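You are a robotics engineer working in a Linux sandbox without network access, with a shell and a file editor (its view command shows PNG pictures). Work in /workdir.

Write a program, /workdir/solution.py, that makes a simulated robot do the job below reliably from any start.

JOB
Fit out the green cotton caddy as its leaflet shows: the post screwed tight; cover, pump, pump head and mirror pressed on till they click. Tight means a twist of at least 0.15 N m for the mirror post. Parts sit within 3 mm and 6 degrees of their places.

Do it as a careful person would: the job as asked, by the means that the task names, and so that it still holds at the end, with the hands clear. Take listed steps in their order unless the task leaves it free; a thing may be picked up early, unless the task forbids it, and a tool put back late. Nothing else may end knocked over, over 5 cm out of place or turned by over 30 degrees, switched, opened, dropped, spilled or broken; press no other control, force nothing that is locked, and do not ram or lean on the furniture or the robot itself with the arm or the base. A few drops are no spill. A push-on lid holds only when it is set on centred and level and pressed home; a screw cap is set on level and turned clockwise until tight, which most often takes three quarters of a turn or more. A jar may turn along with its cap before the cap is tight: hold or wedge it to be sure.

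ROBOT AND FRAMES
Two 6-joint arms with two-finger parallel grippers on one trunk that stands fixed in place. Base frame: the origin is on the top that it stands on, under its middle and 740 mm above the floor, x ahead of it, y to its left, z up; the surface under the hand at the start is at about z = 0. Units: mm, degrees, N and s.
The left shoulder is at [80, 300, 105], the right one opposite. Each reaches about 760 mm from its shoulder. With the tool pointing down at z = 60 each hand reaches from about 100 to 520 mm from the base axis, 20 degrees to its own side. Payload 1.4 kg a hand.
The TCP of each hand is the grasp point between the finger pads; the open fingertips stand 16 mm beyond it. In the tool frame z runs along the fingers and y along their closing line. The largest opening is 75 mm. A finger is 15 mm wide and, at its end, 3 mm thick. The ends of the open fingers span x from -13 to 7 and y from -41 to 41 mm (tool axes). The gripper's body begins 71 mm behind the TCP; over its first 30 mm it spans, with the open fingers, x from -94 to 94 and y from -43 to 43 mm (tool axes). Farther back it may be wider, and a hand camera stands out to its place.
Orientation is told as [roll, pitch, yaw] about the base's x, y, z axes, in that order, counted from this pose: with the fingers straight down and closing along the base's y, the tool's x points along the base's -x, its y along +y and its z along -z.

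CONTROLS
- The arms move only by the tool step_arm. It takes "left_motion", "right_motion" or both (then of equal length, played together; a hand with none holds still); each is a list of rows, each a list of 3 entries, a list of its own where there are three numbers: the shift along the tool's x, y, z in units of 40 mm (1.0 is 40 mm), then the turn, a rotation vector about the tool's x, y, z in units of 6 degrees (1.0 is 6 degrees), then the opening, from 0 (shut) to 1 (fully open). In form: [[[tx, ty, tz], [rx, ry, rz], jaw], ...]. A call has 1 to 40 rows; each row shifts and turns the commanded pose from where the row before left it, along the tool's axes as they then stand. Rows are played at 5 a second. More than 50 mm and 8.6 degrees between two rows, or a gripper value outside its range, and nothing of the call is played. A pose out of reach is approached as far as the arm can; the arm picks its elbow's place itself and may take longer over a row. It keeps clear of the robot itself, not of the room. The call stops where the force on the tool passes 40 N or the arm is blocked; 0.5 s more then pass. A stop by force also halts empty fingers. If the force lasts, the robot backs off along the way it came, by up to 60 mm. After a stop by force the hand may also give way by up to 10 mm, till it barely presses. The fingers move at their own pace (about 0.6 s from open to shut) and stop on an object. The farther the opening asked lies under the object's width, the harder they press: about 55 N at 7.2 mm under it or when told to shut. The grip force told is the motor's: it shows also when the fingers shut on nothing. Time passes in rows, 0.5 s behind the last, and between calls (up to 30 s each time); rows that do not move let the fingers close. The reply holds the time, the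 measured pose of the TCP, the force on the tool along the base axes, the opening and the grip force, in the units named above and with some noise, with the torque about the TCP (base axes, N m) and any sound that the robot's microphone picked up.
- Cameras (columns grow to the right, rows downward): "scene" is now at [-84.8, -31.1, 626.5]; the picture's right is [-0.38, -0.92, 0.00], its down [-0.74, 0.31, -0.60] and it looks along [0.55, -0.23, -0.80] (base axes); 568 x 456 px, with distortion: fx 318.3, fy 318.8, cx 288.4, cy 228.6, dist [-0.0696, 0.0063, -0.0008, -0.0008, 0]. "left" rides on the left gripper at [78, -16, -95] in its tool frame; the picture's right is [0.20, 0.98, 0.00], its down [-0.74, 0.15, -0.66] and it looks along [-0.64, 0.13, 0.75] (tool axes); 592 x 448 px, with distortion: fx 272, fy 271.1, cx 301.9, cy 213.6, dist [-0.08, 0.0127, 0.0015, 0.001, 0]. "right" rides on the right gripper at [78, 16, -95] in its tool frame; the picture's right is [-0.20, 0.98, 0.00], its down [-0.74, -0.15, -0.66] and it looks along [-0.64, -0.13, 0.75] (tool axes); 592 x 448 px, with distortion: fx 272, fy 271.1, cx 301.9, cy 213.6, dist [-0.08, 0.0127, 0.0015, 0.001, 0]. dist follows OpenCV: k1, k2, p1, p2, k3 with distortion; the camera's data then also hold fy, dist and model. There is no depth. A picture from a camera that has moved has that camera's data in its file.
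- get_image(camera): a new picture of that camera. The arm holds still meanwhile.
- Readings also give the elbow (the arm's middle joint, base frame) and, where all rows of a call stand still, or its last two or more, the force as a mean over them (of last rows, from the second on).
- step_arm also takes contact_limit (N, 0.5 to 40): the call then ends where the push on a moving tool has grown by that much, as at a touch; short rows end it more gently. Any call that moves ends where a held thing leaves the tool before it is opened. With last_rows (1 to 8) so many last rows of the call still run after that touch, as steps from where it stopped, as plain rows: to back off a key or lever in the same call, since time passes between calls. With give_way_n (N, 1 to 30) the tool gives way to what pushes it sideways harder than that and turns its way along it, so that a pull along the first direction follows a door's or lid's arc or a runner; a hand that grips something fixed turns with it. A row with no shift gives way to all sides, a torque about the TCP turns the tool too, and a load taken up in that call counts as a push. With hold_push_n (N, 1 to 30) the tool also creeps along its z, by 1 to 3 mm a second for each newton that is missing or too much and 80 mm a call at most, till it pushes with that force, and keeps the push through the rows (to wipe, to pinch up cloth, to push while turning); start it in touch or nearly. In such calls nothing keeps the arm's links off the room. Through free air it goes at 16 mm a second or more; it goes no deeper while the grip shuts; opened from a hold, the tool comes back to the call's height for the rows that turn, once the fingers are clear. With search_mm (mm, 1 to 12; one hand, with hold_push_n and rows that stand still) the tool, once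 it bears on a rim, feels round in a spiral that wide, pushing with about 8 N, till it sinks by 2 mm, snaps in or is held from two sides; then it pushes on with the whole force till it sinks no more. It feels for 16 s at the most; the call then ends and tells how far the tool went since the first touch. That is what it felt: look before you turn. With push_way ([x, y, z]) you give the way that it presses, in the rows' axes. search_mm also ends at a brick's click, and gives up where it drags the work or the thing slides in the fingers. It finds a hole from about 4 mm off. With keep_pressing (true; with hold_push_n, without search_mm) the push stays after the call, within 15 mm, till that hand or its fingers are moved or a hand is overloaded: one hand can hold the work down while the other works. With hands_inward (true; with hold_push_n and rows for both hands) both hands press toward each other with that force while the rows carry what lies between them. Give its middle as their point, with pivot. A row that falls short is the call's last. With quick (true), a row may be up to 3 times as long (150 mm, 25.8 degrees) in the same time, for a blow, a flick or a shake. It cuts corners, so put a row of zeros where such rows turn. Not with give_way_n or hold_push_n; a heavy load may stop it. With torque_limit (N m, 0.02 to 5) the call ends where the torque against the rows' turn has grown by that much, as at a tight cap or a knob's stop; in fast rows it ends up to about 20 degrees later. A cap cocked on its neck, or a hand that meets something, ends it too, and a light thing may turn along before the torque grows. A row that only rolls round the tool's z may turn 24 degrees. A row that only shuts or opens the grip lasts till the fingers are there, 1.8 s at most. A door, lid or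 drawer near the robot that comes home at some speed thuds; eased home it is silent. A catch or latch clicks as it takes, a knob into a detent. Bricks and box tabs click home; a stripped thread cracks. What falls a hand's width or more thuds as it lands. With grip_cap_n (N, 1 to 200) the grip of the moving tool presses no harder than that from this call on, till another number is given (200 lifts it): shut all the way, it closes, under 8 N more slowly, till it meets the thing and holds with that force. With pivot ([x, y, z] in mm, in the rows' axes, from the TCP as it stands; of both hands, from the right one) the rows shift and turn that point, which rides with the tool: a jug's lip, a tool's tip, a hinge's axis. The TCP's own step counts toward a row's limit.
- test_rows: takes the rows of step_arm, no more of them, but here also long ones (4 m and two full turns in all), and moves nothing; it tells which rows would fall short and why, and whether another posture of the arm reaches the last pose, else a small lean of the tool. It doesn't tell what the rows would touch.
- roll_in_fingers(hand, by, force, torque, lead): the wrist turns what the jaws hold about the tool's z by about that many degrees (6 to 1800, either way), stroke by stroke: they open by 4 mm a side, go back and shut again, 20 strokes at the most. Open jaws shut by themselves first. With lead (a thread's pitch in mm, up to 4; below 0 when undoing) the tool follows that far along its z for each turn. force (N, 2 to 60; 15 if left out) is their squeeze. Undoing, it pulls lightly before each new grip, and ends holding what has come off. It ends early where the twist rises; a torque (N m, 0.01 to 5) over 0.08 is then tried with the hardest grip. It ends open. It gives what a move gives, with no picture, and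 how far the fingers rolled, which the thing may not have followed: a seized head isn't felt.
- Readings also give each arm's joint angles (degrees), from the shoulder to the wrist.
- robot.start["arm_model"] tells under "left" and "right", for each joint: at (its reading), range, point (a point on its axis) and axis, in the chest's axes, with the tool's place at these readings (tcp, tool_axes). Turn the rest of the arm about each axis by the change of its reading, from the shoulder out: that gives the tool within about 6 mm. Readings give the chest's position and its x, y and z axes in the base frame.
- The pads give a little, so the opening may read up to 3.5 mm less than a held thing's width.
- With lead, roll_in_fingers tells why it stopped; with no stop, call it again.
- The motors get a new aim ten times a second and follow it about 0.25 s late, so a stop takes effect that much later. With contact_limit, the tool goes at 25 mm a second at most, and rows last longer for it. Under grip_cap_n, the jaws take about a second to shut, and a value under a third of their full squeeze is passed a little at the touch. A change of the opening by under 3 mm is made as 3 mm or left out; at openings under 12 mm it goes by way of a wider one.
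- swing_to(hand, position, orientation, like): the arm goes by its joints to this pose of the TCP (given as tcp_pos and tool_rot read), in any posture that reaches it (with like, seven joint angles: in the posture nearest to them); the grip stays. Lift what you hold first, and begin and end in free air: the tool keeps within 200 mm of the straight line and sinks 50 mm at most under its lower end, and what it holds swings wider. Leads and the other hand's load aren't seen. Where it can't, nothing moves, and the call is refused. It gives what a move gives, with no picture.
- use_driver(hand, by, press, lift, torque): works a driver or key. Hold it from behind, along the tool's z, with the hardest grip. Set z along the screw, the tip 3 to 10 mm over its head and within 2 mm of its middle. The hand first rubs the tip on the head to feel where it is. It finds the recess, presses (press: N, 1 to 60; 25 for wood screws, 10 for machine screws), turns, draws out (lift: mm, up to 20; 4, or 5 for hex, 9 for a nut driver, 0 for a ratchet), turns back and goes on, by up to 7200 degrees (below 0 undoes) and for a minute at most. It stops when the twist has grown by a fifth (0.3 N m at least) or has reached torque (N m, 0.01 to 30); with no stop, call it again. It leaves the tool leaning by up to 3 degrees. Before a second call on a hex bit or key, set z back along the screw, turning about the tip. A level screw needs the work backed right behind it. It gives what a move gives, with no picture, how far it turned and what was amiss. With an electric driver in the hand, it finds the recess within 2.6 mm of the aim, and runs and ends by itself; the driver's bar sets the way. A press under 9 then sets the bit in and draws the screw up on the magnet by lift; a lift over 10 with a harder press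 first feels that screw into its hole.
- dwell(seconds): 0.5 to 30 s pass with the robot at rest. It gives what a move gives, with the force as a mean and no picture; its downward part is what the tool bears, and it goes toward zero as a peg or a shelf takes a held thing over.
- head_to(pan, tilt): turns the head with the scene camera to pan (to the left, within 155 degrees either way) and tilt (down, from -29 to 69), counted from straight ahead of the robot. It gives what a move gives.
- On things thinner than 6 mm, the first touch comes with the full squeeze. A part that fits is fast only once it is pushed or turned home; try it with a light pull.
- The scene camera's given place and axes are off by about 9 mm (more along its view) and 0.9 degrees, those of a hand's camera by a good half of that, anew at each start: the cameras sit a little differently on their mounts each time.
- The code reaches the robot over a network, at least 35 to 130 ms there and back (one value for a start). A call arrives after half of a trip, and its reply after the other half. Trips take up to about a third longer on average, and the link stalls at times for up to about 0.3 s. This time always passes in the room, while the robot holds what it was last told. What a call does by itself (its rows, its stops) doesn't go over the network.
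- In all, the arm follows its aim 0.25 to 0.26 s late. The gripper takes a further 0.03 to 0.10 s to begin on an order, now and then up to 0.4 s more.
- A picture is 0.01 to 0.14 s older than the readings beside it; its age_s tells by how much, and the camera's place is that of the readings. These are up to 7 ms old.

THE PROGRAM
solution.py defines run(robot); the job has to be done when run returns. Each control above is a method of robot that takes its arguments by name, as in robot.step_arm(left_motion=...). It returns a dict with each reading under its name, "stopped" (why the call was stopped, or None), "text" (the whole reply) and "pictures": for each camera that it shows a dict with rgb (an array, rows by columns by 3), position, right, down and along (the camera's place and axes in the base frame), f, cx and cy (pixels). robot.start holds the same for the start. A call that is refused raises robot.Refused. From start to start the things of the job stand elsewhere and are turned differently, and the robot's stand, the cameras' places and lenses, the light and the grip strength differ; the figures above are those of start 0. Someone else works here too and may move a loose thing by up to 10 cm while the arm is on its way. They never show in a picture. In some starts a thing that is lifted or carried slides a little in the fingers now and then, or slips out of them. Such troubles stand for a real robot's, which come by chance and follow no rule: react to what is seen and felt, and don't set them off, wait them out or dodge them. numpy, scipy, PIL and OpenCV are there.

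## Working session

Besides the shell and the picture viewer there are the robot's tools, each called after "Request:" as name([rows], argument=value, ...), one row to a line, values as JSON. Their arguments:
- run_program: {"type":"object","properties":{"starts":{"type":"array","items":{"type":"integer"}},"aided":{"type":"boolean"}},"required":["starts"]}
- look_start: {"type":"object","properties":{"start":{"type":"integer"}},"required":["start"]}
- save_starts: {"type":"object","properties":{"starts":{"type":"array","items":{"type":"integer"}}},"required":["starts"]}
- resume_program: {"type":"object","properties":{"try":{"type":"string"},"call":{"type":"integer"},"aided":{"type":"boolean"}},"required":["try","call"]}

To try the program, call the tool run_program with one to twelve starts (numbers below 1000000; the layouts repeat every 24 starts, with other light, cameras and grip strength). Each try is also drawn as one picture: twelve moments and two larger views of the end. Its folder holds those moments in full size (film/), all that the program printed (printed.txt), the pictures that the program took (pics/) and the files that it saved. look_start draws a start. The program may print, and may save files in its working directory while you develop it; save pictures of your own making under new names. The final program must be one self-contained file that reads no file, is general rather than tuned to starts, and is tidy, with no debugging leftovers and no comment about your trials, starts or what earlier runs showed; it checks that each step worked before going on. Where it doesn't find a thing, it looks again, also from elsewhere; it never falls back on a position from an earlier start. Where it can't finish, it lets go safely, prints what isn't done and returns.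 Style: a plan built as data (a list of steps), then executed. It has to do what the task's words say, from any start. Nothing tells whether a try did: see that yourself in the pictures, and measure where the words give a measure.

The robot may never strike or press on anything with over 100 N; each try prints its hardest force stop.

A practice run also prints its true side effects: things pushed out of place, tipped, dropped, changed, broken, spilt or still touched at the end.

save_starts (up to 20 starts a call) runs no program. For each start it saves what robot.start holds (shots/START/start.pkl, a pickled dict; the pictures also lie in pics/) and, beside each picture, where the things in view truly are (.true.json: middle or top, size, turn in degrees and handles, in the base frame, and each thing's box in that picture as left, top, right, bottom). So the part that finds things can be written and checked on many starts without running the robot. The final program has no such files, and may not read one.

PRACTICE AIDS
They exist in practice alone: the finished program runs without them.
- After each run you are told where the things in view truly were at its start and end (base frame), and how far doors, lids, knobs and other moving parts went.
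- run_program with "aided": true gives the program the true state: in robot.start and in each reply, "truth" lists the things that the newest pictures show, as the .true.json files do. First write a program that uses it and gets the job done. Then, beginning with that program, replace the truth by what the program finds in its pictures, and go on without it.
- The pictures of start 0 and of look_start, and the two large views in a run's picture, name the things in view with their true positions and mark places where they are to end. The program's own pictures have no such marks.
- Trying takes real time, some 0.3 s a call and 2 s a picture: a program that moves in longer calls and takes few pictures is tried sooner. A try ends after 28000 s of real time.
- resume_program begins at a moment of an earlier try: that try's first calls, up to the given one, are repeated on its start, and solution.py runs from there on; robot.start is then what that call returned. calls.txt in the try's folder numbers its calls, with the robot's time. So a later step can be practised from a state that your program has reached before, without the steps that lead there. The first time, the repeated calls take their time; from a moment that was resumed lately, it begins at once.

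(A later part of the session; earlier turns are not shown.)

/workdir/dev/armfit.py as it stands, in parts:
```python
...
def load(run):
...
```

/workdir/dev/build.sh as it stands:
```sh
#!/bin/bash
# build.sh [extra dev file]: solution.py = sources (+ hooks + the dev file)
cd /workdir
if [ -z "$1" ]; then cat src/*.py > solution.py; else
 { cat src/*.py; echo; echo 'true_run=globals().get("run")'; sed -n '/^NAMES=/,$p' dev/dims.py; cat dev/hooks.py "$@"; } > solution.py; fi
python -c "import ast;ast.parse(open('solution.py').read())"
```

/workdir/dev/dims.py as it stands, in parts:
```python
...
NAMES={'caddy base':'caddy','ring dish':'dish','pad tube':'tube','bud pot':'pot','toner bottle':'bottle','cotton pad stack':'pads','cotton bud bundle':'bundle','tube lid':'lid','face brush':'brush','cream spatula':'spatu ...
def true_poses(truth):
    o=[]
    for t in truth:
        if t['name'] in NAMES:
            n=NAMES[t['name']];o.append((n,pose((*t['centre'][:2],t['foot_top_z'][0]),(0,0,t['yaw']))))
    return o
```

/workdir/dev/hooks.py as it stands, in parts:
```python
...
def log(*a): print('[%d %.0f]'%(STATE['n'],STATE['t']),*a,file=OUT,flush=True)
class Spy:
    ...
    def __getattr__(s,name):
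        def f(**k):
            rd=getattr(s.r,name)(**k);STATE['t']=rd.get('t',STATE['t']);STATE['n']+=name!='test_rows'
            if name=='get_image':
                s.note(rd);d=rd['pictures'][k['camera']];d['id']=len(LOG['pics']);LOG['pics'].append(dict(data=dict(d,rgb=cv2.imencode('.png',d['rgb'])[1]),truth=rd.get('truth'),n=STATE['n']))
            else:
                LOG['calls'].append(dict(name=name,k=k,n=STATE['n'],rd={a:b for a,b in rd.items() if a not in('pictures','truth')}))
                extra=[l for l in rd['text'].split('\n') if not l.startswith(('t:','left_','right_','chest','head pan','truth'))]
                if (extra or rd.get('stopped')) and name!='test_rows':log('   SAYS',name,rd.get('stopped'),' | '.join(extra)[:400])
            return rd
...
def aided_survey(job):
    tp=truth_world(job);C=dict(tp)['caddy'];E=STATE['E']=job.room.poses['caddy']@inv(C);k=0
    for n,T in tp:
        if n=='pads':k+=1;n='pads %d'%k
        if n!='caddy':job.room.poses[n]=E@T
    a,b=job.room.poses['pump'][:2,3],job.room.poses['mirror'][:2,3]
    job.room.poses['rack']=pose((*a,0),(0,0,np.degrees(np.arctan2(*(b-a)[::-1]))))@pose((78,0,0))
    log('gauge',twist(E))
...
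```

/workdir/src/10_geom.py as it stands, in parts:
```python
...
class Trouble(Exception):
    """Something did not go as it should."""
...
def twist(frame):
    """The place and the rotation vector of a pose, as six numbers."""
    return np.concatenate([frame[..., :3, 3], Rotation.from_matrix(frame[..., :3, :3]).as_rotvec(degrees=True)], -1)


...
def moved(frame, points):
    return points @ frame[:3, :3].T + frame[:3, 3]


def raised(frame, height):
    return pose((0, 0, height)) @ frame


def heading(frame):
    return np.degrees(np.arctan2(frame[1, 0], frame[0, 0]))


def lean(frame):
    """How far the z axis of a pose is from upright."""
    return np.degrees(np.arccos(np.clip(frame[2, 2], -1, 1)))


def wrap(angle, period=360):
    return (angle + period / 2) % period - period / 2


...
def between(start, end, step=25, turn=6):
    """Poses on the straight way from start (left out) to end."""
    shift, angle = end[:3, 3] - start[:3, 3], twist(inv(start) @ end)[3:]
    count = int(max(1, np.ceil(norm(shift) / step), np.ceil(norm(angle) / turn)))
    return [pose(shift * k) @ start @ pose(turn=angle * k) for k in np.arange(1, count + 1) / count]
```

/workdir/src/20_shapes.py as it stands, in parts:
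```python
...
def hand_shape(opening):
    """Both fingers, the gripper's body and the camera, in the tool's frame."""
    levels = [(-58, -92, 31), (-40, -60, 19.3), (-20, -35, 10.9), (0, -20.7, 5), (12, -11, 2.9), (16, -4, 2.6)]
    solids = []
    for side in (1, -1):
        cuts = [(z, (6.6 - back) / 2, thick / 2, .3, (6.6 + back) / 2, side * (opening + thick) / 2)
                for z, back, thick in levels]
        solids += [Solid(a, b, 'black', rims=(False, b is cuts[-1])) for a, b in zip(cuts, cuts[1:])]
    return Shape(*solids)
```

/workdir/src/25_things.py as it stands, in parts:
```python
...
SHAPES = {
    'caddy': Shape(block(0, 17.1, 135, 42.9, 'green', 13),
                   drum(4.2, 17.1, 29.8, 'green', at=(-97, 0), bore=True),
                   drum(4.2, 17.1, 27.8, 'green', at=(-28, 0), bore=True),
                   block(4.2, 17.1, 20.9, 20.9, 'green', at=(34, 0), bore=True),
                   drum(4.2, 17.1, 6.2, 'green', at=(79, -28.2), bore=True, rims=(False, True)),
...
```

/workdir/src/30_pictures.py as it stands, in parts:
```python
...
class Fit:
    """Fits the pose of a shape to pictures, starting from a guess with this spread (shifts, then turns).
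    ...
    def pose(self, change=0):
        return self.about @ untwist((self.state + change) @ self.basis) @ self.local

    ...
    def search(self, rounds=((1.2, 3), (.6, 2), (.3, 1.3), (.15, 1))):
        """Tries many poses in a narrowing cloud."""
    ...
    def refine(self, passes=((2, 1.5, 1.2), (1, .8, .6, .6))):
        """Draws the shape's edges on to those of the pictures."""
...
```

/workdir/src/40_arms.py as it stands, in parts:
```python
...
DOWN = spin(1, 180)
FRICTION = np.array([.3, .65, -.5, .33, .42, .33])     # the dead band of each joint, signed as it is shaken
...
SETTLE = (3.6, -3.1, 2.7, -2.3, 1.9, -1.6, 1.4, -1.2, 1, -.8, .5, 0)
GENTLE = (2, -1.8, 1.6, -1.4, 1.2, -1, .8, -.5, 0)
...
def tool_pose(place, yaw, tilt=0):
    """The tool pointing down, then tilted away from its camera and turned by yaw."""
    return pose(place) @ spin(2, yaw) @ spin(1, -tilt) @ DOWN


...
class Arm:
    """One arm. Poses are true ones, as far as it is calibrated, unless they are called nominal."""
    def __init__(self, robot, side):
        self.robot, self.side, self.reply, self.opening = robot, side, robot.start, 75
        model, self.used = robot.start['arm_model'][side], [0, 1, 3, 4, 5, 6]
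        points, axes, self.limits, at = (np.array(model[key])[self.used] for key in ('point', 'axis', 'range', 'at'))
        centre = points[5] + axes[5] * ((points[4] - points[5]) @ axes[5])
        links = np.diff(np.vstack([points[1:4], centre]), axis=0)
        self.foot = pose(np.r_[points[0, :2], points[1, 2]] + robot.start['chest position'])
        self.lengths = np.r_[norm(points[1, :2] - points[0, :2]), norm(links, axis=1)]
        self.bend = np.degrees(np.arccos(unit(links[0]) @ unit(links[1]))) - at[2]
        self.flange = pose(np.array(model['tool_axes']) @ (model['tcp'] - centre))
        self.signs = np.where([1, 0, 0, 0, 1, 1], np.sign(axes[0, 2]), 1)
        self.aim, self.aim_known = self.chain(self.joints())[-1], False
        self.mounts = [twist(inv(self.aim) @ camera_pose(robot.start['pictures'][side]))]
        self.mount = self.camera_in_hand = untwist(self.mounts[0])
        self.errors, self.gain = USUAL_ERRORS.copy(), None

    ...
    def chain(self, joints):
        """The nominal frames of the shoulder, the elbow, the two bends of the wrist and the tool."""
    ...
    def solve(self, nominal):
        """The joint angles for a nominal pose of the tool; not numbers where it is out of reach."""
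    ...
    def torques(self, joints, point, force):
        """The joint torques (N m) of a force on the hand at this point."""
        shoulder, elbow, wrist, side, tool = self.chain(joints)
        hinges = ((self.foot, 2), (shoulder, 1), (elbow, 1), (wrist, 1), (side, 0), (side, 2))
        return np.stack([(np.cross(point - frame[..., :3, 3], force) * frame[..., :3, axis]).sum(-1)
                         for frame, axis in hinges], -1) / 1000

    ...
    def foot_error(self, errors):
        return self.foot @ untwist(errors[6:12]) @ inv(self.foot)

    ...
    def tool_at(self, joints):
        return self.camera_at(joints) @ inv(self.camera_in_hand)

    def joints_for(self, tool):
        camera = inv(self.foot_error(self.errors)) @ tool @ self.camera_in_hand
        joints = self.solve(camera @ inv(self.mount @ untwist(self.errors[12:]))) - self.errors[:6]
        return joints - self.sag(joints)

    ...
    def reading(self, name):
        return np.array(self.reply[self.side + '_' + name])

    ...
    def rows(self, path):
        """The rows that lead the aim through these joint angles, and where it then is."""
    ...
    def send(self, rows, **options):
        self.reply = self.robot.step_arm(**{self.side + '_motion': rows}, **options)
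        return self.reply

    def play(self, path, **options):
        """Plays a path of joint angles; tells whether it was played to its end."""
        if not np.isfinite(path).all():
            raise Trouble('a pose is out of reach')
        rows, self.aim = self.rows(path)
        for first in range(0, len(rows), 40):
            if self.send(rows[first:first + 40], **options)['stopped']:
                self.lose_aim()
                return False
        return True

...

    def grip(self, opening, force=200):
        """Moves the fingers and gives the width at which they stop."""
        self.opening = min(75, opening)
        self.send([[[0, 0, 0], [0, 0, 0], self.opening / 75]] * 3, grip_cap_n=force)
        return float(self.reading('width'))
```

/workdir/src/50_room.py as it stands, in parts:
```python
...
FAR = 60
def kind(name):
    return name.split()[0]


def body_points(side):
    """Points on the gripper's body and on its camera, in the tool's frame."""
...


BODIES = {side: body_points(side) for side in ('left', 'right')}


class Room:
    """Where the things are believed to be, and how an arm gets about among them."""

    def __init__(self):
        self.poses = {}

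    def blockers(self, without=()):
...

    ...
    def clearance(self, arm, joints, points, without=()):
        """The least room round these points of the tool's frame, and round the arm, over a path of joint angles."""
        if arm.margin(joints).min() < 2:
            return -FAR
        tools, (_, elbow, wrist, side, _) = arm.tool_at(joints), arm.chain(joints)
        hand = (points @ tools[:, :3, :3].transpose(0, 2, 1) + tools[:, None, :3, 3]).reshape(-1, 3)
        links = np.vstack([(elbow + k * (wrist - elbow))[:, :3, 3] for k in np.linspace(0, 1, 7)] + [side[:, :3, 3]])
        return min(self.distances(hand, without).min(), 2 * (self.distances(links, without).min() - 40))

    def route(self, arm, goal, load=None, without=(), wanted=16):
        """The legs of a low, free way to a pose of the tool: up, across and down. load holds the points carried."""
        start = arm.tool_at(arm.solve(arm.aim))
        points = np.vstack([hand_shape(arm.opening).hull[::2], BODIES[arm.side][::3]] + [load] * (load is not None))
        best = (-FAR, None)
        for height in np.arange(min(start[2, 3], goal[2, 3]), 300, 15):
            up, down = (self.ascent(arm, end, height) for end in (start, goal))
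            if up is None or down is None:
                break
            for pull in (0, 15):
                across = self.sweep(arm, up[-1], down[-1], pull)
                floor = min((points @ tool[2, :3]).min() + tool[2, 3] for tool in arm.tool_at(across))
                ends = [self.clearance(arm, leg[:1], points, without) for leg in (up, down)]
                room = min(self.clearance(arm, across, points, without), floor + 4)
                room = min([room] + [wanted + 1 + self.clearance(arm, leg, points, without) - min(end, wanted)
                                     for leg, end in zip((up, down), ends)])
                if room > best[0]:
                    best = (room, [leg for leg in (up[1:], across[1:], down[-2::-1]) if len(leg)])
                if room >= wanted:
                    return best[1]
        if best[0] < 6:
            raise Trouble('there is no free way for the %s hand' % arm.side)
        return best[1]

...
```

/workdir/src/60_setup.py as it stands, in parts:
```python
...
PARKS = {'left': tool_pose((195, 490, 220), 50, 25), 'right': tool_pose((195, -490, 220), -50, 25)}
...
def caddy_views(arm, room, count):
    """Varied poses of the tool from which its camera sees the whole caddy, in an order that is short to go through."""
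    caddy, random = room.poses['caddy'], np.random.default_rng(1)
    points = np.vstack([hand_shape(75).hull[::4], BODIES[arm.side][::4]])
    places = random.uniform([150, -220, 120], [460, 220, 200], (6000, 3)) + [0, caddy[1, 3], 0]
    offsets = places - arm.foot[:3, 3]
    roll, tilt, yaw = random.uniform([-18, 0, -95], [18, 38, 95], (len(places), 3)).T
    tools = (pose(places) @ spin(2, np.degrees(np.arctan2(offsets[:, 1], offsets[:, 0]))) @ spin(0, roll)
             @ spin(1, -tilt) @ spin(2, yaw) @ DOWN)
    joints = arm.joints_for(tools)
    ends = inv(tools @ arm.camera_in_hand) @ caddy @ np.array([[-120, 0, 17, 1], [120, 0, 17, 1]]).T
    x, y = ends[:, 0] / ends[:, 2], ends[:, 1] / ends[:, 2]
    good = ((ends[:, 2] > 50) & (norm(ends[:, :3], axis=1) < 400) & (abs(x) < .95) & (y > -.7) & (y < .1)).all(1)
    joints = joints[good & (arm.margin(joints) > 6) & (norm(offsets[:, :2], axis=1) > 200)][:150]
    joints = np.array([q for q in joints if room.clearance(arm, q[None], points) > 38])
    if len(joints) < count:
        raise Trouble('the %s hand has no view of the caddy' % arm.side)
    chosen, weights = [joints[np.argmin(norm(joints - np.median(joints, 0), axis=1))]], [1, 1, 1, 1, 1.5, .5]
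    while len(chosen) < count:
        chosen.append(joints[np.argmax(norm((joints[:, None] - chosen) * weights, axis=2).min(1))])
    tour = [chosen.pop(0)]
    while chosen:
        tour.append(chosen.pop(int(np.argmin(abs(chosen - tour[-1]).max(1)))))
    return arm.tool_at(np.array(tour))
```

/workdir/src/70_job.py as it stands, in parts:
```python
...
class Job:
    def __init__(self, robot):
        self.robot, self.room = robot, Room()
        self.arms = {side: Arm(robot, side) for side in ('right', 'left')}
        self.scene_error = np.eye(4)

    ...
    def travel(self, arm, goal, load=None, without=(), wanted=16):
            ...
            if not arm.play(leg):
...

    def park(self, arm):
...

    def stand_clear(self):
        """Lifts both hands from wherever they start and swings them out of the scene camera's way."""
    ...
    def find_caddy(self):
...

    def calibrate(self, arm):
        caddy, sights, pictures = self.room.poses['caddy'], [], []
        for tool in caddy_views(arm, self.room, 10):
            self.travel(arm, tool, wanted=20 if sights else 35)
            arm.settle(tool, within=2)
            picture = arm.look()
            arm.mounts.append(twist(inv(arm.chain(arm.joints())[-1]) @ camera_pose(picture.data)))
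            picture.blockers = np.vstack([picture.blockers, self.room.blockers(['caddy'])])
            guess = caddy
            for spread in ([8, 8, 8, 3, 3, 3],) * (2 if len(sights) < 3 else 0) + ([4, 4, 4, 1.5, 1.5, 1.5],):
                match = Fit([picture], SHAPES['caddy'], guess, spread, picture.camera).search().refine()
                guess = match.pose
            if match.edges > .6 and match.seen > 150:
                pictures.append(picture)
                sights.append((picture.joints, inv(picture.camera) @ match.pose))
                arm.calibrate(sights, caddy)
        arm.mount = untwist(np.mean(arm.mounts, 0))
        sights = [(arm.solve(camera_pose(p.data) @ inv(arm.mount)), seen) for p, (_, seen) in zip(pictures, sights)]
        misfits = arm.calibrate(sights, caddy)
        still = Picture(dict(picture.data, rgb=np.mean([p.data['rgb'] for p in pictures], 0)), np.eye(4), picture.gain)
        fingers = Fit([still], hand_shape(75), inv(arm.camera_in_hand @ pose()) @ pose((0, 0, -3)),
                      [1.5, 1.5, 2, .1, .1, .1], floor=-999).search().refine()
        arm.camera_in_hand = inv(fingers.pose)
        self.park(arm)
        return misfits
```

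```bash
cd /workdir && python - <<'E'
s=open('src/20_shapes.py').read()
s=s.replace('''    """Both fingers, the gripper's body and the camera, in the tool's frame."""
    levels = [(-58, -92, 31), (-40, -60, 19.3), (-20, -35, 10.9), (0, -20.7, 5), (12, -11, 2.9), (16, -4, 2.6)]''','''    """Both fingers as the hand's camera sees them, in the tool's frame."""
    levels = [(-61, -92, 31), (-43, -60, 19.3), (-23, -35, 10.9), (-3, -20.7, 5), (9, -11, 2.9), (13, -4, 2.6)]''')
open('src/20_shapes.py','w').write(s)
s=open('src/40_arms.py').read()
s=s.replace("SAG = ","STIFFNESS = np.array([1.4, 1.4, 1.4, .175, .175, .175])  # N m per degree\nSAG = ",1)
s=s.replace("""        self.aim, self.aim_known = self.chain(self.joints())[-1], False
        self.mounts""","""        self.lose_aim()
        self.mounts""")
a=s.index("    def play(");b=s.index("    def grip(")
s=s[:a]+'''    def play(self, path, extra=0, **options):
        """Plays a path of joint angles, with the aim led by extra; tells whether it was played to its end."""
        if not np.isfinite(path).all():
            raise Trouble('a pose is out of reach')
        rows, self.aim = self.rows(path + extra)
        self.target = path[-1]
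        for first in range(0, len(rows), 40):
            if self.send(rows[first:first + 40], **options)['stopped']:
                self.lose_aim()
                return False
        return True

    def lose_aim(self):
        self.target = self.joints()
        self.aim, self.aim_known = self.chain(self.target)[-1], False

    def line(self, goal, step=20):
        """The joint angles on the straight way to a pose of the tool."""
        return self.joints_for(np.array(between(self.tool_at(self.target), goal, step)))

    def slide(self, goal, step=6, **options):
        """Goes straight to a pose, leading each joint by its friction."""
        path = self.line(goal, step)
        return self.play(path, .9 * abs(FRICTION) * np.tanh((path - self.joints()) / .2), **options)

    def push(self, point, forces):
        """Stays where it is and presses down through this point with one force after the other."""
        path = np.tile(self.target, (len(forces), 1))
        shakes = np.r_[np.resize([.8, -.8], len(forces) - 1), 0]
        bend = self.torques(self.target + self.errors[:6], moved(inv(self.foot_error(self.errors)), point), [0, 0, -1])
        return self.play(path, np.outer(forces, bend / STIFFNESS) + np.outer(shakes, FRICTION))

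    def settle(self, goal, shakes=SETTLE, within=.7):
        """Comes to rest at a pose in free air, with a dying shake that works off the joints' friction."""
        for _ in range(3):
            path = self.line(goal)
            whole = self.play(np.vstack([path[:-1], np.tile(path[-1], (len(shakes), 1))]),
                              np.outer(np.r_[np.zeros(len(path) - 1), shakes], FRICTION))
            off = twist(inv(goal) @ self.tool())
            if whole and norm(off[:3]) < within and norm(off[3:]) < .5:
                self.aim_known = True
                return
            share = .5 if self.aim_known and norm(off[:3]) < 2 else 1
            self.aim, self.aim_known = self.chain(path[-1] + share * (self.joints() - path[-1]))[-1], whole
        if norm(off[:3]) > 3:
            raise Trouble('the %s arm does not get to its pose' % self.side)

'''+s[b:]
open('src/40_arms.py','w').write(s)
s=open('src/50_room.py').read()
s=s.replace("""BODIES = {side: body_points(side) for side in ('left', 'right')}
""","""BODIES = {side: body_points(side) for side in ('left', 'right')}
FINGERS = np.vstack([hand_shape(1).hull[::2], [[x, y, 16] for x in (-6, 0, 6.7) for y in (-3.5, -.5, .5, 3.5)]])


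def hand_points(arm, opening):
    fingers = FINGERS + np.sign(FINGERS) * [0, (opening - 1) / 2, 0]
    return np.vstack([fingers[::-1], BODIES[arm.side][::2]])
""")
s=s.replace("start = arm.tool_at(arm.solve(arm.aim))","start = arm.tool_at(arm.target)")
s=s.replace("np.vstack([hand_shape(arm.opening).hull[::2], BODIES[arm.side][::3]] + [load] * (load is not None))","np.vstack([hand_points(arm, float(arm.reading('width')))] + [load] * (load is not None))")
s=s.replace("""                ends = [self.clearance(arm, leg[:1], points, without) for leg in (up, down)]
                room = min(self.clearance(arm, across, points, without), floor + 4)
                room = min([room] + [wanted + 1 + self.clearance(arm, leg, points, without) - min(end, wanted)
                                     for leg, end in zip((up, down), ends)])
""","""                room = min(self.clearance(arm, across, points, without), floor + 4, upright)
""")
s=s.replace("""            for pull in (0, 15):
""","""            upright = min(wanted + 2 + self.clearance(arm, leg, points, without) - min(6, end)
                          for leg, end in zip((up, down), ends))
            for pull in (0, 15):
""")
s=s.replace("""        best = (-FAR, None)
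""","""        ends = [self.clearance(arm, arm.joints_for(end)[None], points, without) for end in (start, goal)]
        best = (-FAR, None)
""")
s=s.replace("        if arm.margin(joints).min() < 2:","        if arm.margin(joints).min() < 1.5:")
open('src/50_room.py','w').write(s)
s=open('src/60_setup.py').read()
s=s.replace("np.vstack([hand_shape(75).hull[::4], BODIES[arm.side][::4]])","hand_points(arm, 75)[::2]")
open('src/60_setup.py','w').write(s)
s=open('src/70_job.py').read()
s=s.replace("inv(arm.camera_in_hand @ pose()) @ pose((0, 0, -3)),\n                      [1.5","inv(arm.camera_in_hand),\n                      [1.5")
open('src/70_job.py','w').write(s)
s=open('dev/hooks.py').read()
s=s.replace("'head pan','truth'))]","'head pan','truth')) and 'joints allow' not in l]")
open('dev/hooks.py','w').write(s)
E
cat > src/27_plan.py <<'E'
# ---------------------------------------------------------------- the plan

# A grip: the width between the fingers, the height on the part's axis at which they meet it, how far beyond the TCP
# that is, the squeeze (N), the turns about the axis that leave it the same grip (None: any) and the tilts to try.
Grip = namedtuple('Grip', 'width height depth force turns tilts')
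TILTS = (10, 5, 15, 0, 20, 25, 30, 35)
GRIPS = {
    'dish': Grip(52, 11, 10, 20, None, TILTS),
    'post': Grip(22, 78, 3, 30, None, (0,)),
    'pot': Grip(54, 27, 7, 25, None, TILTS),
    'bottle': Grip(40, 47, 3, 30, (0, 90, 180, 270), TILTS),
    'tube': Grip(58, 66, 2, 15, None, TILTS),
    'pads': Grip(50, 25, 8, 6, None, TILTS),
    'bundle': Grip(41, 57, 3, 12, None, TILTS),
    'pump': Grip(29, 50.5, 9, 50, None, TILTS),
    'cover': Grip(54, 42, 3, 30, None, TILTS),
    'head': Grip(34, 16.5, 6, 50, None, TILTS),
    'lid': Grip(18, 22.5, 8, 20, None, TILTS),
    'spatula': Grip(4, 72, 2, 25, (0, 180), TILTS),
    'brush': Grip(23, 95, 2, 20, None, TILTS),
    'mirror': Grip(64, 48, 0, 50, (90, 270), TILTS),
}

# A step: the part, the thing that takes it, its seat in that thing's frame, how far above the seat it first meets
# that thing, and how it is finished: set down, let slide down from 'short' above the seat, pressed or screwed.
Step = namedtuple('Step', 'part host seat entry finish short', defaults=(0,))
PLAN = [
    Step('dish', 'caddy', (99, 13, 18), 14, 'set'),
    Step('post', 'caddy', (99, 13, 21), 11, 'screw'),
    Step('pot', 'caddy', (-28, 0, 4), 14, 'set'),
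    Step('bottle', 'caddy', (34, 0, 4), 14, 'set'),
    Step('tube', 'caddy', (-97, 0, 4), 14, 'set'),
    Step('pads 1', 'tube', (0, 0, 3), 75, 'set', 61),
    Step('pads 2', 'tube', (0, 0, 33), 45, 'set', 31),
    Step('bundle', 'pot', (0, 0, 3), 37, 'set'),
    Step('pump', 'bottle', (0, 0, 29), 40, 'press'),
    Step('cover', 'pot', (0, 0, 30), 46, 'press'),
    Step('head', 'pump', (0, 0, 60), 9, 'press'),
    Step('lid', 'tube', (0, 0, 71), 7, 'set'),
    Step('spatula', 'caddy', (114, -28.2, 4), 14, 'set'),
    Step('brush', 'caddy', (79, -28.2, 4), 14, 'set'),
    Step('mirror', 'post', (0, 0, 87), 10, 'press'),
]
RACK_TOP = 44
RACK_SEATS = {'pump': ((-78, 0, 4), 0), 'brush': ((-28, 0, 24), 0), 'spatula': ((22, 0, 24), 0),
              'mirror': ((79, 0, 44), 90)}


E
cat > src/55_choice.py <<'E'
# ---------------------------------------------------------------- choosing a grasp

Choice = namedtuple('Choice', 'cost arm grasp release')
SPARE = 12      # how much wider than a part the fingers open


def grip_pose(grip, turn, tilt):
    """The tool's pose in a part's frame."""
    return tool_pose((0, 0, grip.height), turn, tilt) @ pose((0, 0, -grip.depth))


def best_turn(room, arm, grip, tilt, frame, lift, spare, without):
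    """The cheapest way to have the hand on a part at this pose, and lift it: the cost and the tool's pose there."""
    offset = frame[:3, 3] - arm.foot[:3, 3]
    outward = np.degrees(np.arctan2(offset[1], offset[0])) - heading(frame)
    turns = outward + np.arange(-105, 106, 15) if grip.turns is None else grip.turns
    points, options = hand_points(arm, grip.width + spare), [(np.inf, None)]
    for turn in sorted(turns, key=lambda t: abs(wrap(t - outward))):
        cost = (wrap(turn - outward) / 60) ** 2
        if cost < min(option[0] for option in options):
            tool = frame @ grip_pose(grip, turn, tilt)
            joints = arm.joints_for(np.array([raised(tool, height) for height in np.linspace(0, lift, 3)]))
            margin = arm.margin(joints).min()
            if margin > 2.5:
                wide = room.clearance(arm, joints, points[len(FINGERS):], without) / 2
                gap = min(wide, room.clearance(arm, joints, points[:len(FINGERS)], without))
                if gap > .3:
                    options.append((cost + max(0, 12 / (gap + 1) - 1) + max(0, 7 - margin) / 4, tool))
    return min(options, key=lambda option: option[0])


def choose(room, arms, name, seat, entry):
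    """The arm and the tool's poses in the part's frame for taking it and for setting it on the seat, or None."""
    grip, frame, choices = GRIPS[kind(name)], room.poses[name], []
    lift = RACK_TOP - frame[2, 3] + 15 if frame[2, 3] > 2 else 30
    for arm, tilt in product(arms, grip.tilts):
        reach = max(norm((end[:3, 3] - arm.foot[:3, 3])[:2]) for end in (frame, seat))
        cost = abs(tilt - 8) / 12 + reach / 200
        if cost < min([choice.cost for choice in choices], default=np.inf):
            taking, grasp = best_turn(room, arm, grip, tilt, frame, lift, SPARE, [name])
            if grasp is not None:
                setting, release = best_turn(room, arm, grip, tilt, seat, entry + 14, 7, [name])
                if release is not None:
                    choices.append(Choice(cost + taking + setting, arm, inv(frame) @ grasp, inv(seat) @ release))
    return min(choices, key=lambda choice: choice.cost, default=None)


E
cat > dev/t4.py <<'E'
from lib import *
import json
class R: pass
tab={}
for i in range(20):
    r=R();r.start=pickle.load(open(f'shots/{i}/start.pkl','rb'));tp=true_poses(json.load(open(f'shots/{i}/pics/000_scene.true.json'))['things'])
    room=Room();k=0
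    for n,T in tp:
        if n=='pads':k+=1;n='pads %d'%k
        room.poses[n]=T
    if 'pump' in room.poses and 'mirror' in room.poses:
        a,b=room.poses['pump'][:2,3],room.poses['mirror'][:2,3];room.poses['rack']=pose((*a,0),(0,0,np.degrees(np.arctan2(*(b-a)[::-1]))))@pose((78,0,0))
    arms=[Arm(r,h) for h in('right','left')];t=time.time()
    for st in PLAN:
        seat=room.poses[st.host]@pose(st.seat)
        if st.part not in room.poses:txt='?'
        else:
            c=choose(room,arms,st.part,raised(seat,st.short),st.entry-st.short)
            txt='--' if c is None else '%s%d:%.0f'%(c.arm.side[0],round(lean(c.grasp@DOWN)),c.cost)
        tab.setdefault(st.part,[]).append(txt);room.poses[st.part]=seat
print(time.time()-t)
for n,l in tab.items():print('%-8s'%n,' '.join('%-6s'%x for x in l))
E
python dev/t4.py
```

```text
15.128291845321655
dish     --     r0:5   r5:3   r5:3   r0:4   r0:4   r0:4   r5:3   r0:5   r0:4   r5:3   r5:4   r5:4   r5:3   r5:3   r0:3   l10:4  r5:3   r5:3   r5:3  
post     r0:2   r0:2   r0:3   r0:2   r0:2   r0:2   --     --     r0:2   r0:3   --     r0:2   r0:2   r0:2   r0:2   r0:2   r0:2   r0:3   r0:3   r0:2  
pot      r5:3   r5:3   l5:3   r15:5  l10:4  r5:4   l5:3   r10:4  l5:4   r5:4   r10:4  l5:4   r10:4  l10:4  l10:4  r5:4   l15:5  r15:5  r10:4  l5:4  
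bottle   l25:5  l25:4  l20:6  l20:5  l20:4  l20:5  l20:4  l15:4  l15:4  l25:5  l15:4  l15:4  l15:4  l20:4  l20:4  l25:4  l15:4  --     l15:4  l15:3 
tube     r10:2  r10:2  l10:2  l10:2  l10:2  l10:2  l5:2   l0:3   r10:2  r10:2  l5:2   r10:2  l5:2   l10:2  l10:2  r10:2  l10:2  l10:2  l10:2  r15:3 
pads 1   r10:5  r5:4   r20:7  r25:8  l0:5   l5:5   r20:7  l0:4   r25:8  r5:5   r30:9  r30:9  r25:8  r20:7  r25:8  r5:5   r15:6  r30:9  r10:5  l0:4  
pads 2   l10:5  l10:5  l0:5   l5:4   l5:4   r15:6  l5:4   l5:4   l5:4   l10:5  l5:4   l5:4   l5:4   l5:4   l0:4   l10:5  l5:4   l5:4   l5:4   l5:4  
bundle   r15:4  r10:3  l10:3  l10:3  l10:3  r10:3  l10:3  l15:4  l10:3  r15:4  l10:3  l15:4  l10:3  l10:3  l10:3  l15:4  l10:3  l10:3  l10:3  l15:4 
pump     r10:10 ?      --     --     r10:7  ?      --     r15:5  r15:5  r0:4   r15:6  --     r10:10 r15:5  --     ?      --     r15:6  r10:7  r15:6 
cover    r10:2  r10:2  r10:2  r10:2  r10:2  r10:2  r10:2  r10:3  r10:3  r10:2  r10:2  r10:2  r10:2  r10:2  r10:3  r10:3  r10:2  r10:3  r10:2  r10:2 
head     r10:2  r10:2  r5:2   r5:3   r10:2  r5:2   r10:2  r10:2  r10:2  r10:2  r5:2   r10:2  r10:2  r10:2  r5:2   r10:2  r10:2  r10:2  r5:3   r5:3  
lid      l10:3  l10:3  l5:3   l5:3   l5:2   l10:3  l5:2   l5:3   l5:2   l10:3  l5:3   l5:2   l5:2   l5:3   l5:2   l10:3  l5:3   l5:3   l5:3   l5:2  
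spatula  --     --     r5:3   r5:3   r5:3   --     r5:3   r5:3   r5:3   r10:5  r5:3   r5:3   r5:3   r5:3   r5:3   r5:5   r5:3   r5:3   r5:3   r5:3  
brush    r5:3   ?      r10:2  r10:1  r10:2  r5:2   r10:1  r10:2  r5:2   ?      r10:2  r10:2  r10:2  r10:2  r10:1  ?      r10:2  r10:2  r10:2  r10:2 
mirror   r10:2  r10:2  r10:2  r10:2  r10:3  r10:2  r10:3  r10:3  r10:5  r10:2  r10:2  r10:2  r10:3  r10:3  r10:2  r10:2  r10:4  r10:3  r10:3  r10:2 
```

```bash
cd /workdir && cat >> src/70_job.py <<'E'
    # ---- measuring

    def look(self, arm, without=()):
        picture = arm.look()
        picture.fingers = picture.blockers
        return picture

    def measure(self, picture, name, spread, guess=None, about=None, also=None, search=True):
        """Fits a thing to a hand's picture, minding what stands in front of it."""
        guess = self.room.poses[name] if guess is None else guess
        picture.blockers = np.vstack([picture.fingers, self.room.blockers([name])] + [also] * (also is not None))
        fit = Fit([picture], SHAPES[kind(name)], guess, spread, about)
        return (fit.search() if search else fit).refine()

    def move_caddy(self, frame):
        change = frame @ inv(self.room.poses['caddy'])
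        for name in ['caddy'] + self.fitted:
            self.room.poses[name] = change @ self.room.poses[name]

    def follow_caddy(self, picture, near, also=None):
        match = self.measure(picture, 'caddy', [3, 3, .8, .2, .2, 1], about=near, also=also)
        log('  caddy', twist(inv(self.room.poses['caddy']) @ match.pose), np.round(match[1:], 2).tolist())
        if match.edges < .5 or match.seen < 80:
            raise Trouble('the caddy is not where it was')
        self.move_caddy(match.pose)

    def follow_part(self, picture, name, width):
        racked, flat = self.room.poses[name][2, 3] > 2, GRIPS[kind(name)].turns is not None
        spread = [width, width, .5, .1, .1, 6 * flat]
        if racked and name in ('brush', 'spatula'):
            spread[3:5] = 4, 4
        match = self.measure(picture, name, spread)
        log('  part', twist(inv(self.room.poses[name]) @ match.pose), np.round(match[1:], 2).tolist())
        if match.edges < .35:
            raise Trouble('the %s is not where it was' % name)
        self.room.poses[name] = match.pose

    def in_hand(self, picture, name, held):
        about = picture.tool @ pose((0, 0, GRIPS[kind(name)].depth))
        match = self.measure(picture, name, [1.5, .7, 2, 1, 3, 1], picture.tool @ held, about)
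        log('  held', twist(inv(about) @ match.pose @ inv(held) @ inv(picture.tool) @ about), np.round(match[1:], 2).tolist())
        if match.edges < .3:
            raise Trouble('the %s is not in the hand as it should be' % name)
        return inv(picture.tool) @ match.pose

    # ---- handling

    def seat(self, step):
        return self.room.poses[step.host] @ pose(step.seat)

    def fetch(self, step, choice):
        name, arm, grip = step.part, choice.arm, GRIPS[kind(step.part)]
        for other in self.arms.values():
            if other is not arm and norm(other.tool()[:3, 3] - PARKS[other.side][:3, 3]) > 50:
                self.park(other)
        arm.grip(grip.width + SPARE)
        above = SHAPES[kind(name)].height - grip.height + 25
        while arm.margin(arm.joints_for(raised(self.room.poses[name] @ choice.grasp, above))) < 2.5:
            above -= 3
        self.travel(arm, raised(self.room.poses[name] @ choice.grasp, above))
        self.follow_part(self.look(arm), name, 5)
        arm.settle(raised(self.room.poses[name] @ choice.grasp, above - 5))
        self.follow_part(self.look(arm), name, 2)
        arm.slide(self.room.poses[name] @ choice.grasp)
        picture = self.look(arm)
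        self.follow_part(picture, name, 1.5)
        held = inv(picture.tool) @ self.room.poses[name]
        log('  grasp off', twist(inv(choice.grasp) @ inv(held)))
        held = pose((0, -(held @ [0, 0, grip.height, 1])[1], 0)) @ held
        arm.grip(0, grip.force)
        width = arm.grip(0, grip.force)
        log('  width', width, arm.reading('grip_force'))
        rest = self.room.poses.pop(name)
        arm.slide(raised(arm.tool_at(arm.target), RACK_TOP - rest[2, 3] + 12 if rest[2, 3] > 2 else 20), 10)
        return self.in_hand(self.look(arm), name, held)

    def aim_at_seat(self, step, choice, held):
        """Brings the held part over its seat; gives its pose in the hand and the tool's pose at the seat."""
        arm, shape = choice.arm, SHAPES[kind(step.part)]
        turn = choice.release @ inv(choice.grasp)

        def goal():
            return self.seat(step) @ turn @ inv(held)

        self.travel(arm, raised(goal(), step.entry + 12), moved(held, shape.hull), wanted=12)
        for number in range(4):
            hover = raised(goal(), step.entry + (9 if number == 0 else 5))
            arm.settle(hover, SETTLE if number == 0 else GENTLE, .5)
            picture = self.look(arm)
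            held = self.in_hand(picture, step.part, held)
            self.follow_caddy(picture, self.seat(step), shape.opaque @ inv(picture.tool @ held))
            off = twist(inv(self.seat(step) @ turn) @ picture.tool @ held)
            log('  hover', off)
            if number and norm(off[:2]) < .6:
                break
        return held, goal()

    def set_down(self, step, choice, held):
        arm = choice.arm
        held, goal = self.aim_at_seat(step, choice, held)
        point = self.seat(step)[:3, 3]
        for height in ([step.entry - 4] if step.entry - step.short > 8 else []) + [step.short]:
            arm.slide(raised(goal, height), 3)
            log('  down', height, twist(inv(self.seat(step)) @ arm.tool() @ held)[:3], arm.reading('ft_force'))
        for force in {'press': (5, 10, 15, 20, 25, 30, 0), 'set': (3, 0), 'screw': (5, 0)}[step.finish] if not step.short else ():
            arm.push(point, [force] * 3)
            log('  push', force, twist(inv(self.seat(step)) @ arm.tool() @ held)[:3], arm.reading('ft_force'))
        self.in_hand(self.look(arm), step.part, held)
        if step.finish == 'screw':
            self.screw(step, arm)
        arm.play(arm.joints()[None])
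        arm.grip(GRIPS[kind(step.part)].width + 7)
        self.room.poses[step.part] = self.seat(step) @ choice.release @ inv(choice.grasp)
        self.fitted.append(step.part)
        lift = SHAPES[kind(step.part)].height - GRIPS[kind(step.part)].height + 25
        while arm.margin(arm.joints_for(raised(arm.tool(), lift))) < 2.5 and lift > 5:
            lift -= 3
        arm.slide(raised(arm.tool(), lift), 8)
        picture = self.look(arm)
        self.follow_caddy(picture, self.seat(step))
        match = self.measure(picture, step.part, [1, 1, 3, 1.5, 1.5, 1])
        log('  seated', twist(inv(self.room.poses[step.part]) @ match.pose), np.round(match[1:], 2).tolist())

    def screw(self, step, arm):
        other = self.arms['left']
        spot = self.room.poses['caddy'] @ pose((-97, 0, 4))
        offset = spot[:3, 3] - other.foot[:3, 3]
        tool = tool_pose(spot[:3, 3], np.degrees(np.arctan2(offset[1], offset[0])), 12) @ pose((-3, 0, -16))
        other.grip(0, 20)
        self.travel(other, raised(tool, 30))
        other.slide(tool)
        other.push(spot[:3, 3], [4, 8, 8])
        log('  holding', other.reading('ft_force'))
        for _ in range(2):
            arm.reply = self.robot.roll_in_fingers(hand=arm.side, by=1080, force=15, torque=.2, lead=1)
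            log('  rolled', twist(inv(self.seat(step)) @ arm.tool()), arm.reading('width'))
            self.look(arm)
            if 'twist' in arm.reply['text']:
                break
        arm.lose_aim()
        other.slide(raised(tool, 40))

    def do(self, step):
        choice = choose(self.room, self.arms.values(), step.part, raised(self.seat(step), step.short),
                        step.entry - step.short)
        if choice is None:
            raise Trouble('no hand can bring the %s to its place' % step.part)
        log('STEP', step.part, choice.arm.side, 'tilt', round(lean(choice.grasp @ DOWN)), 'cost', round(choice.cost, 1))
        self.set_down(step, choice, self.fetch(step, choice))


E
sed -i 's/        self.scene_error = np.eye(4)/        self.scene_error, self.fitted = np.eye(4), []/' src/70_job.py
cat > dev/x2.py <<'E'
def main(robot):
    job=Job(robot);job.stand_clear();job.find_caddy();aided_survey(job)
    if abs(STATE['truth']['caddy base'][0]['centre'][0]-STATE.get('probe',0))<2 or 1:
        A=job.arms['right'];R=[]
        for tilt,yaw,z in product((0,15,30),(0,90),(30,100,170)):
            rs=np.arange(260,90,-10);T=[tool_pose((60+r,-300,z),yaw,tilt) for r in rs]
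            rows=[];aim=A.aim
            for g in T:
                d=twist(inv(aim)@g);rows.append([list(d[:3]/40),list(d[3:]/6),1]);aim=g
            try:R.append((tilt,yaw,z,A.solve(np.array(T)),robot.test_rows(right_motion=rows)['text']))
            except Exception as e:R.append((tilt,yaw,z,None,str(e)))
        LOG['reach']=R
    for arm in job.arms.values():
        log(arm.side,'misfits',job.calibrate(arm))
    for step in PLAN:
        STATE['quiet']=[k for k,v in NAMES.items() if v==kind(step.part)][0]
        try: job.do(step)
        except Trouble as e:
            log('TROUBLE',e)
            if 'no hand' not in str(e): raise
            continue
        tp=true_poses(STATE['last']);C=dict(tp).get('caddy')
        if C is not None: log('  true',[(twist(inv(C)@T)[:3],t['tilt']) for (n,T),t in zip(tp,[t for t in STATE['last'] if t['name'] in NAMES]) if n==kind(step.part)])
    for arm in job.arms.values():job.park(arm)
E
dev/build.sh dev/x2.py
```

```text
(no output)
```

Request:
run_program(starts=[18,8], aided=true)

```text
start 18: the program ran to its end; ended at 375 s after 178 calls; force stops 0; side effects: none; picture: runs/009_start18/film.png
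truly, at the start (base frame, mm): caddy base middle [260.0, -42.0, 16.0], turned -92.0 degrees; ring dish middle [360.0, -75.0, 7.0], turned -76.0 degrees; pad tube middle [284.0, 148.0, 39.0], turned -92.0 degrees; bud pot middle [424.0, 7.0, 20.0], turned -92.0 degrees; toner bottle middle [454.0, 141.0, 35.0], turned -82.0 degrees; cotton pad stack middle [192.0, 171.0, 15.0], turned -103.0 degrees; cotton pad stack middle [362.0, 194.0, 15.0], turned -72.0 degrees; cotton bud bundle middle [453.0, 72.0, 36.0], turned -92.0 degrees; tube lid middle [371.0, 102.0, 14.0], turned -90.0 degrees; face brush middle [334.0, -305.0, 78.0], turned -79.0 degrees; cream spatula middle [384.0, -295.0, 68.0], turned 15.0 degrees; mirror post middle [221.0, -230.0, 49.0], turned -96.0 degrees; toner pump middle [284.0, -315.0, 39.0], turned -79.0 degrees; bud cover middle [452.0, -89.0, 27.0], turned -79.0 degrees; pump head middle [462.0, -206.0, 11.0], turned -69.0 degrees; swivel mirror middle [439.0, -285.0, 84.0], turned -79.0 degrees
truly, at the end (base frame, mm): caddy base middle [261.0, -42.0, 16.0], turned -92.0 degrees; ring dish middle [270.0, -141.0, 26.0], turned -60.0 degrees; pad tube middle [284.0, 148.0, 39.0], turned -92.0 degrees; bud pot middle [424.0, 7.0, 20.0], turned -92.0 degrees; toner bottle middle [454.0, 141.0, 35.0], turned -82.0 degrees; cotton pad stack middle [192.0, 171.0, 15.0], turned -103.0 degrees; cotton pad stack middle [362.0, 194.0, 15.0], turned -72.0 degrees; cotton bud bundle middle [453.0, 72.0, 36.0], turned -92.0 degrees; tube lid middle [371.0, 102.0, 14.0], turned -90.0 degrees; face brush middle [334.0, -305.0, 78.0], turned -79.0 degrees; mirror post middle [270.0, -142.0, 75.0], turned 179.0 degrees; toner pump middle [284.0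, -315.0, 39.0], turned -79.0 degrees; bud cover middle [452.0, -89.0, 27.0], turned -79.0 degrees; pump head middle [462.0, -206.0, 11.0], turned -69.0 degrees; swivel mirror middle [439.0, -285.0, 84.0], turned -79.0 degrees; parts block middle [358.0, -300.0, 26.0], turned 11.0 degrees
choice))
                                ~~~~~~~~~~^^^^^^^^^^^^^^
  File "solution.py", line 1131, in fetch
    self.travel(arm, raised(self.room.poses[name] @ choice.grasp, above))
    ~~~~~~~~~~~^^^^^^^^^^^^^^^^^^^^^^^^^^^^^^^^^^^^^^^^^^^^^^^^^^^^^^^^^^
  File "solution.py", line 1020, in travel
    for leg in self.room.route(arm, goal, load, without, wanted):
               ~~~~~~~~~~~~~~~^^^^^^^^^^^^^^^^^^^^^^^^^^^^^^^^^^
  File "solution.py", line 879, in route
    raise Trouble('there is no free way for the %s hand' % arm.side)
<run_path>.Trouble: there is no free way for the right hand

start 8: the program ran to its end; ended at 345 s after 158 calls; force stops 0; side effects: none; picture: runs/009_start8/film.png
truly, at the start (base frame, mm): caddy base middle [237.0, -57.0, 16.0], turned -112.0 degrees; ring dish middle [392.0, -71.0, 7.0], turned -95.0 degrees; pad tube middle [186.0, 138.0, 39.0], turned -67.0 degrees; bud pot middle [379.0, 54.0, 20.0], turned -87.0 degrees; toner bottle middle [479.0, 223.0, 35.0], turned -113.0 degrees; cotton pad stack middle [235.0, 220.0, 15.0], turned -92.0 degrees; cotton pad stack middle [409.0, 145.0, 15.0], turned -104.0 degrees; cotton bud bundle middle [466.0, 77.0, 36.0], turned -93.0 degrees; tube lid middle [288.0, 136.0, 14.0], turned -88.0 degrees; face brush middle [371.0, -329.0, 78.0], turned -70.0 degrees; cream spatula middle [418.0, -312.0, 68.0], turned 20.0 degrees; mirror post middle [250.0, -256.0,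 49.0], turned -88.0 degrees; toner pump middle [324.0, -346.0, 39.0], turned -70.0 degrees; bud cover middle [469.0, -61.0, 27.0], turned -94.0 degrees; pump head middle [420.0, -138.0, 11.0], turned -122.0 degrees; swivel mirror middle [471.0, -293.0, 84.0], turned -70.0 degrees
truly, at the end (base frame, mm): caddy base middle [237.0, -57.0, 16.0], turned -112.0 degrees; ring dish middle [212.0, -153.0, 26.0], turned -57.0 degrees; pad tube middle [186.0, 138.0, 39.0], turned -67.0 degrees; bud pot middle [379.0, 54.0, 20.0], turned -87.0 degrees; toner bottle middle [479.0, 223.0, 35.0], turned -113.0 degrees; cotton pad stack middle [235.0, 220.0, 15.0], turned -92.0 degrees; cotton pad stack middle [409.0, 145.0, 15.0], turned -104.0 degrees; tube lid middle [288.0, 136.0, 14.0], turned -88.0 degrees; face brush middle [371.0, -329.0, 78.0], turned -70.0 degrees; cream spatula middle [418.0, -312.0, 68.0], turned 20.0 degrees; mirror post middle [212.0, -154.0, 75.0], turned -145.0 degrees; toner pump middle [324.0, -346.0, 39.0], turned -70.0 degrees; bud cover middle [469.0, -61.0, 27.0], turned -94.0 degrees; pump head middle [420.0, -138.0, 11.0], turned -122.0 degrees; swivel mirror middle [471.0, -293.0, 84.0], turned -70.0 degrees; parts block middle [394.0, -320.0, 26.0], turned 20.0 degrees
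        ~~~~~~~~~~^^^^^^^^^^^^^^
  File "solution.py", line 1126, in fetch
    self.park(other)
    ~~~~~~~~~^^^^^^^
  File "solution.py", line 1025, in park
    self.travel(arm, PARKS[arm.side], wanted=25)
    ~~~~~~~~~~~^^^^^^^^^^^^^^^^^^^^^^^^^^^^^^^^^
  File "solution.py", line 1020, in travel
    for leg in self.room.route(arm, goal, load, without, wanted):
               ~~~~~~~~~~~~~~~^^^^^^^^^^^^^^^^^^^^^^^^^^^^^^^^^^
  File "solution.py", line 879, in route
    raise Trouble('there is no free way for the %s hand' % arm.side)
<run_path>.Trouble: there is no free way for the right hand
```

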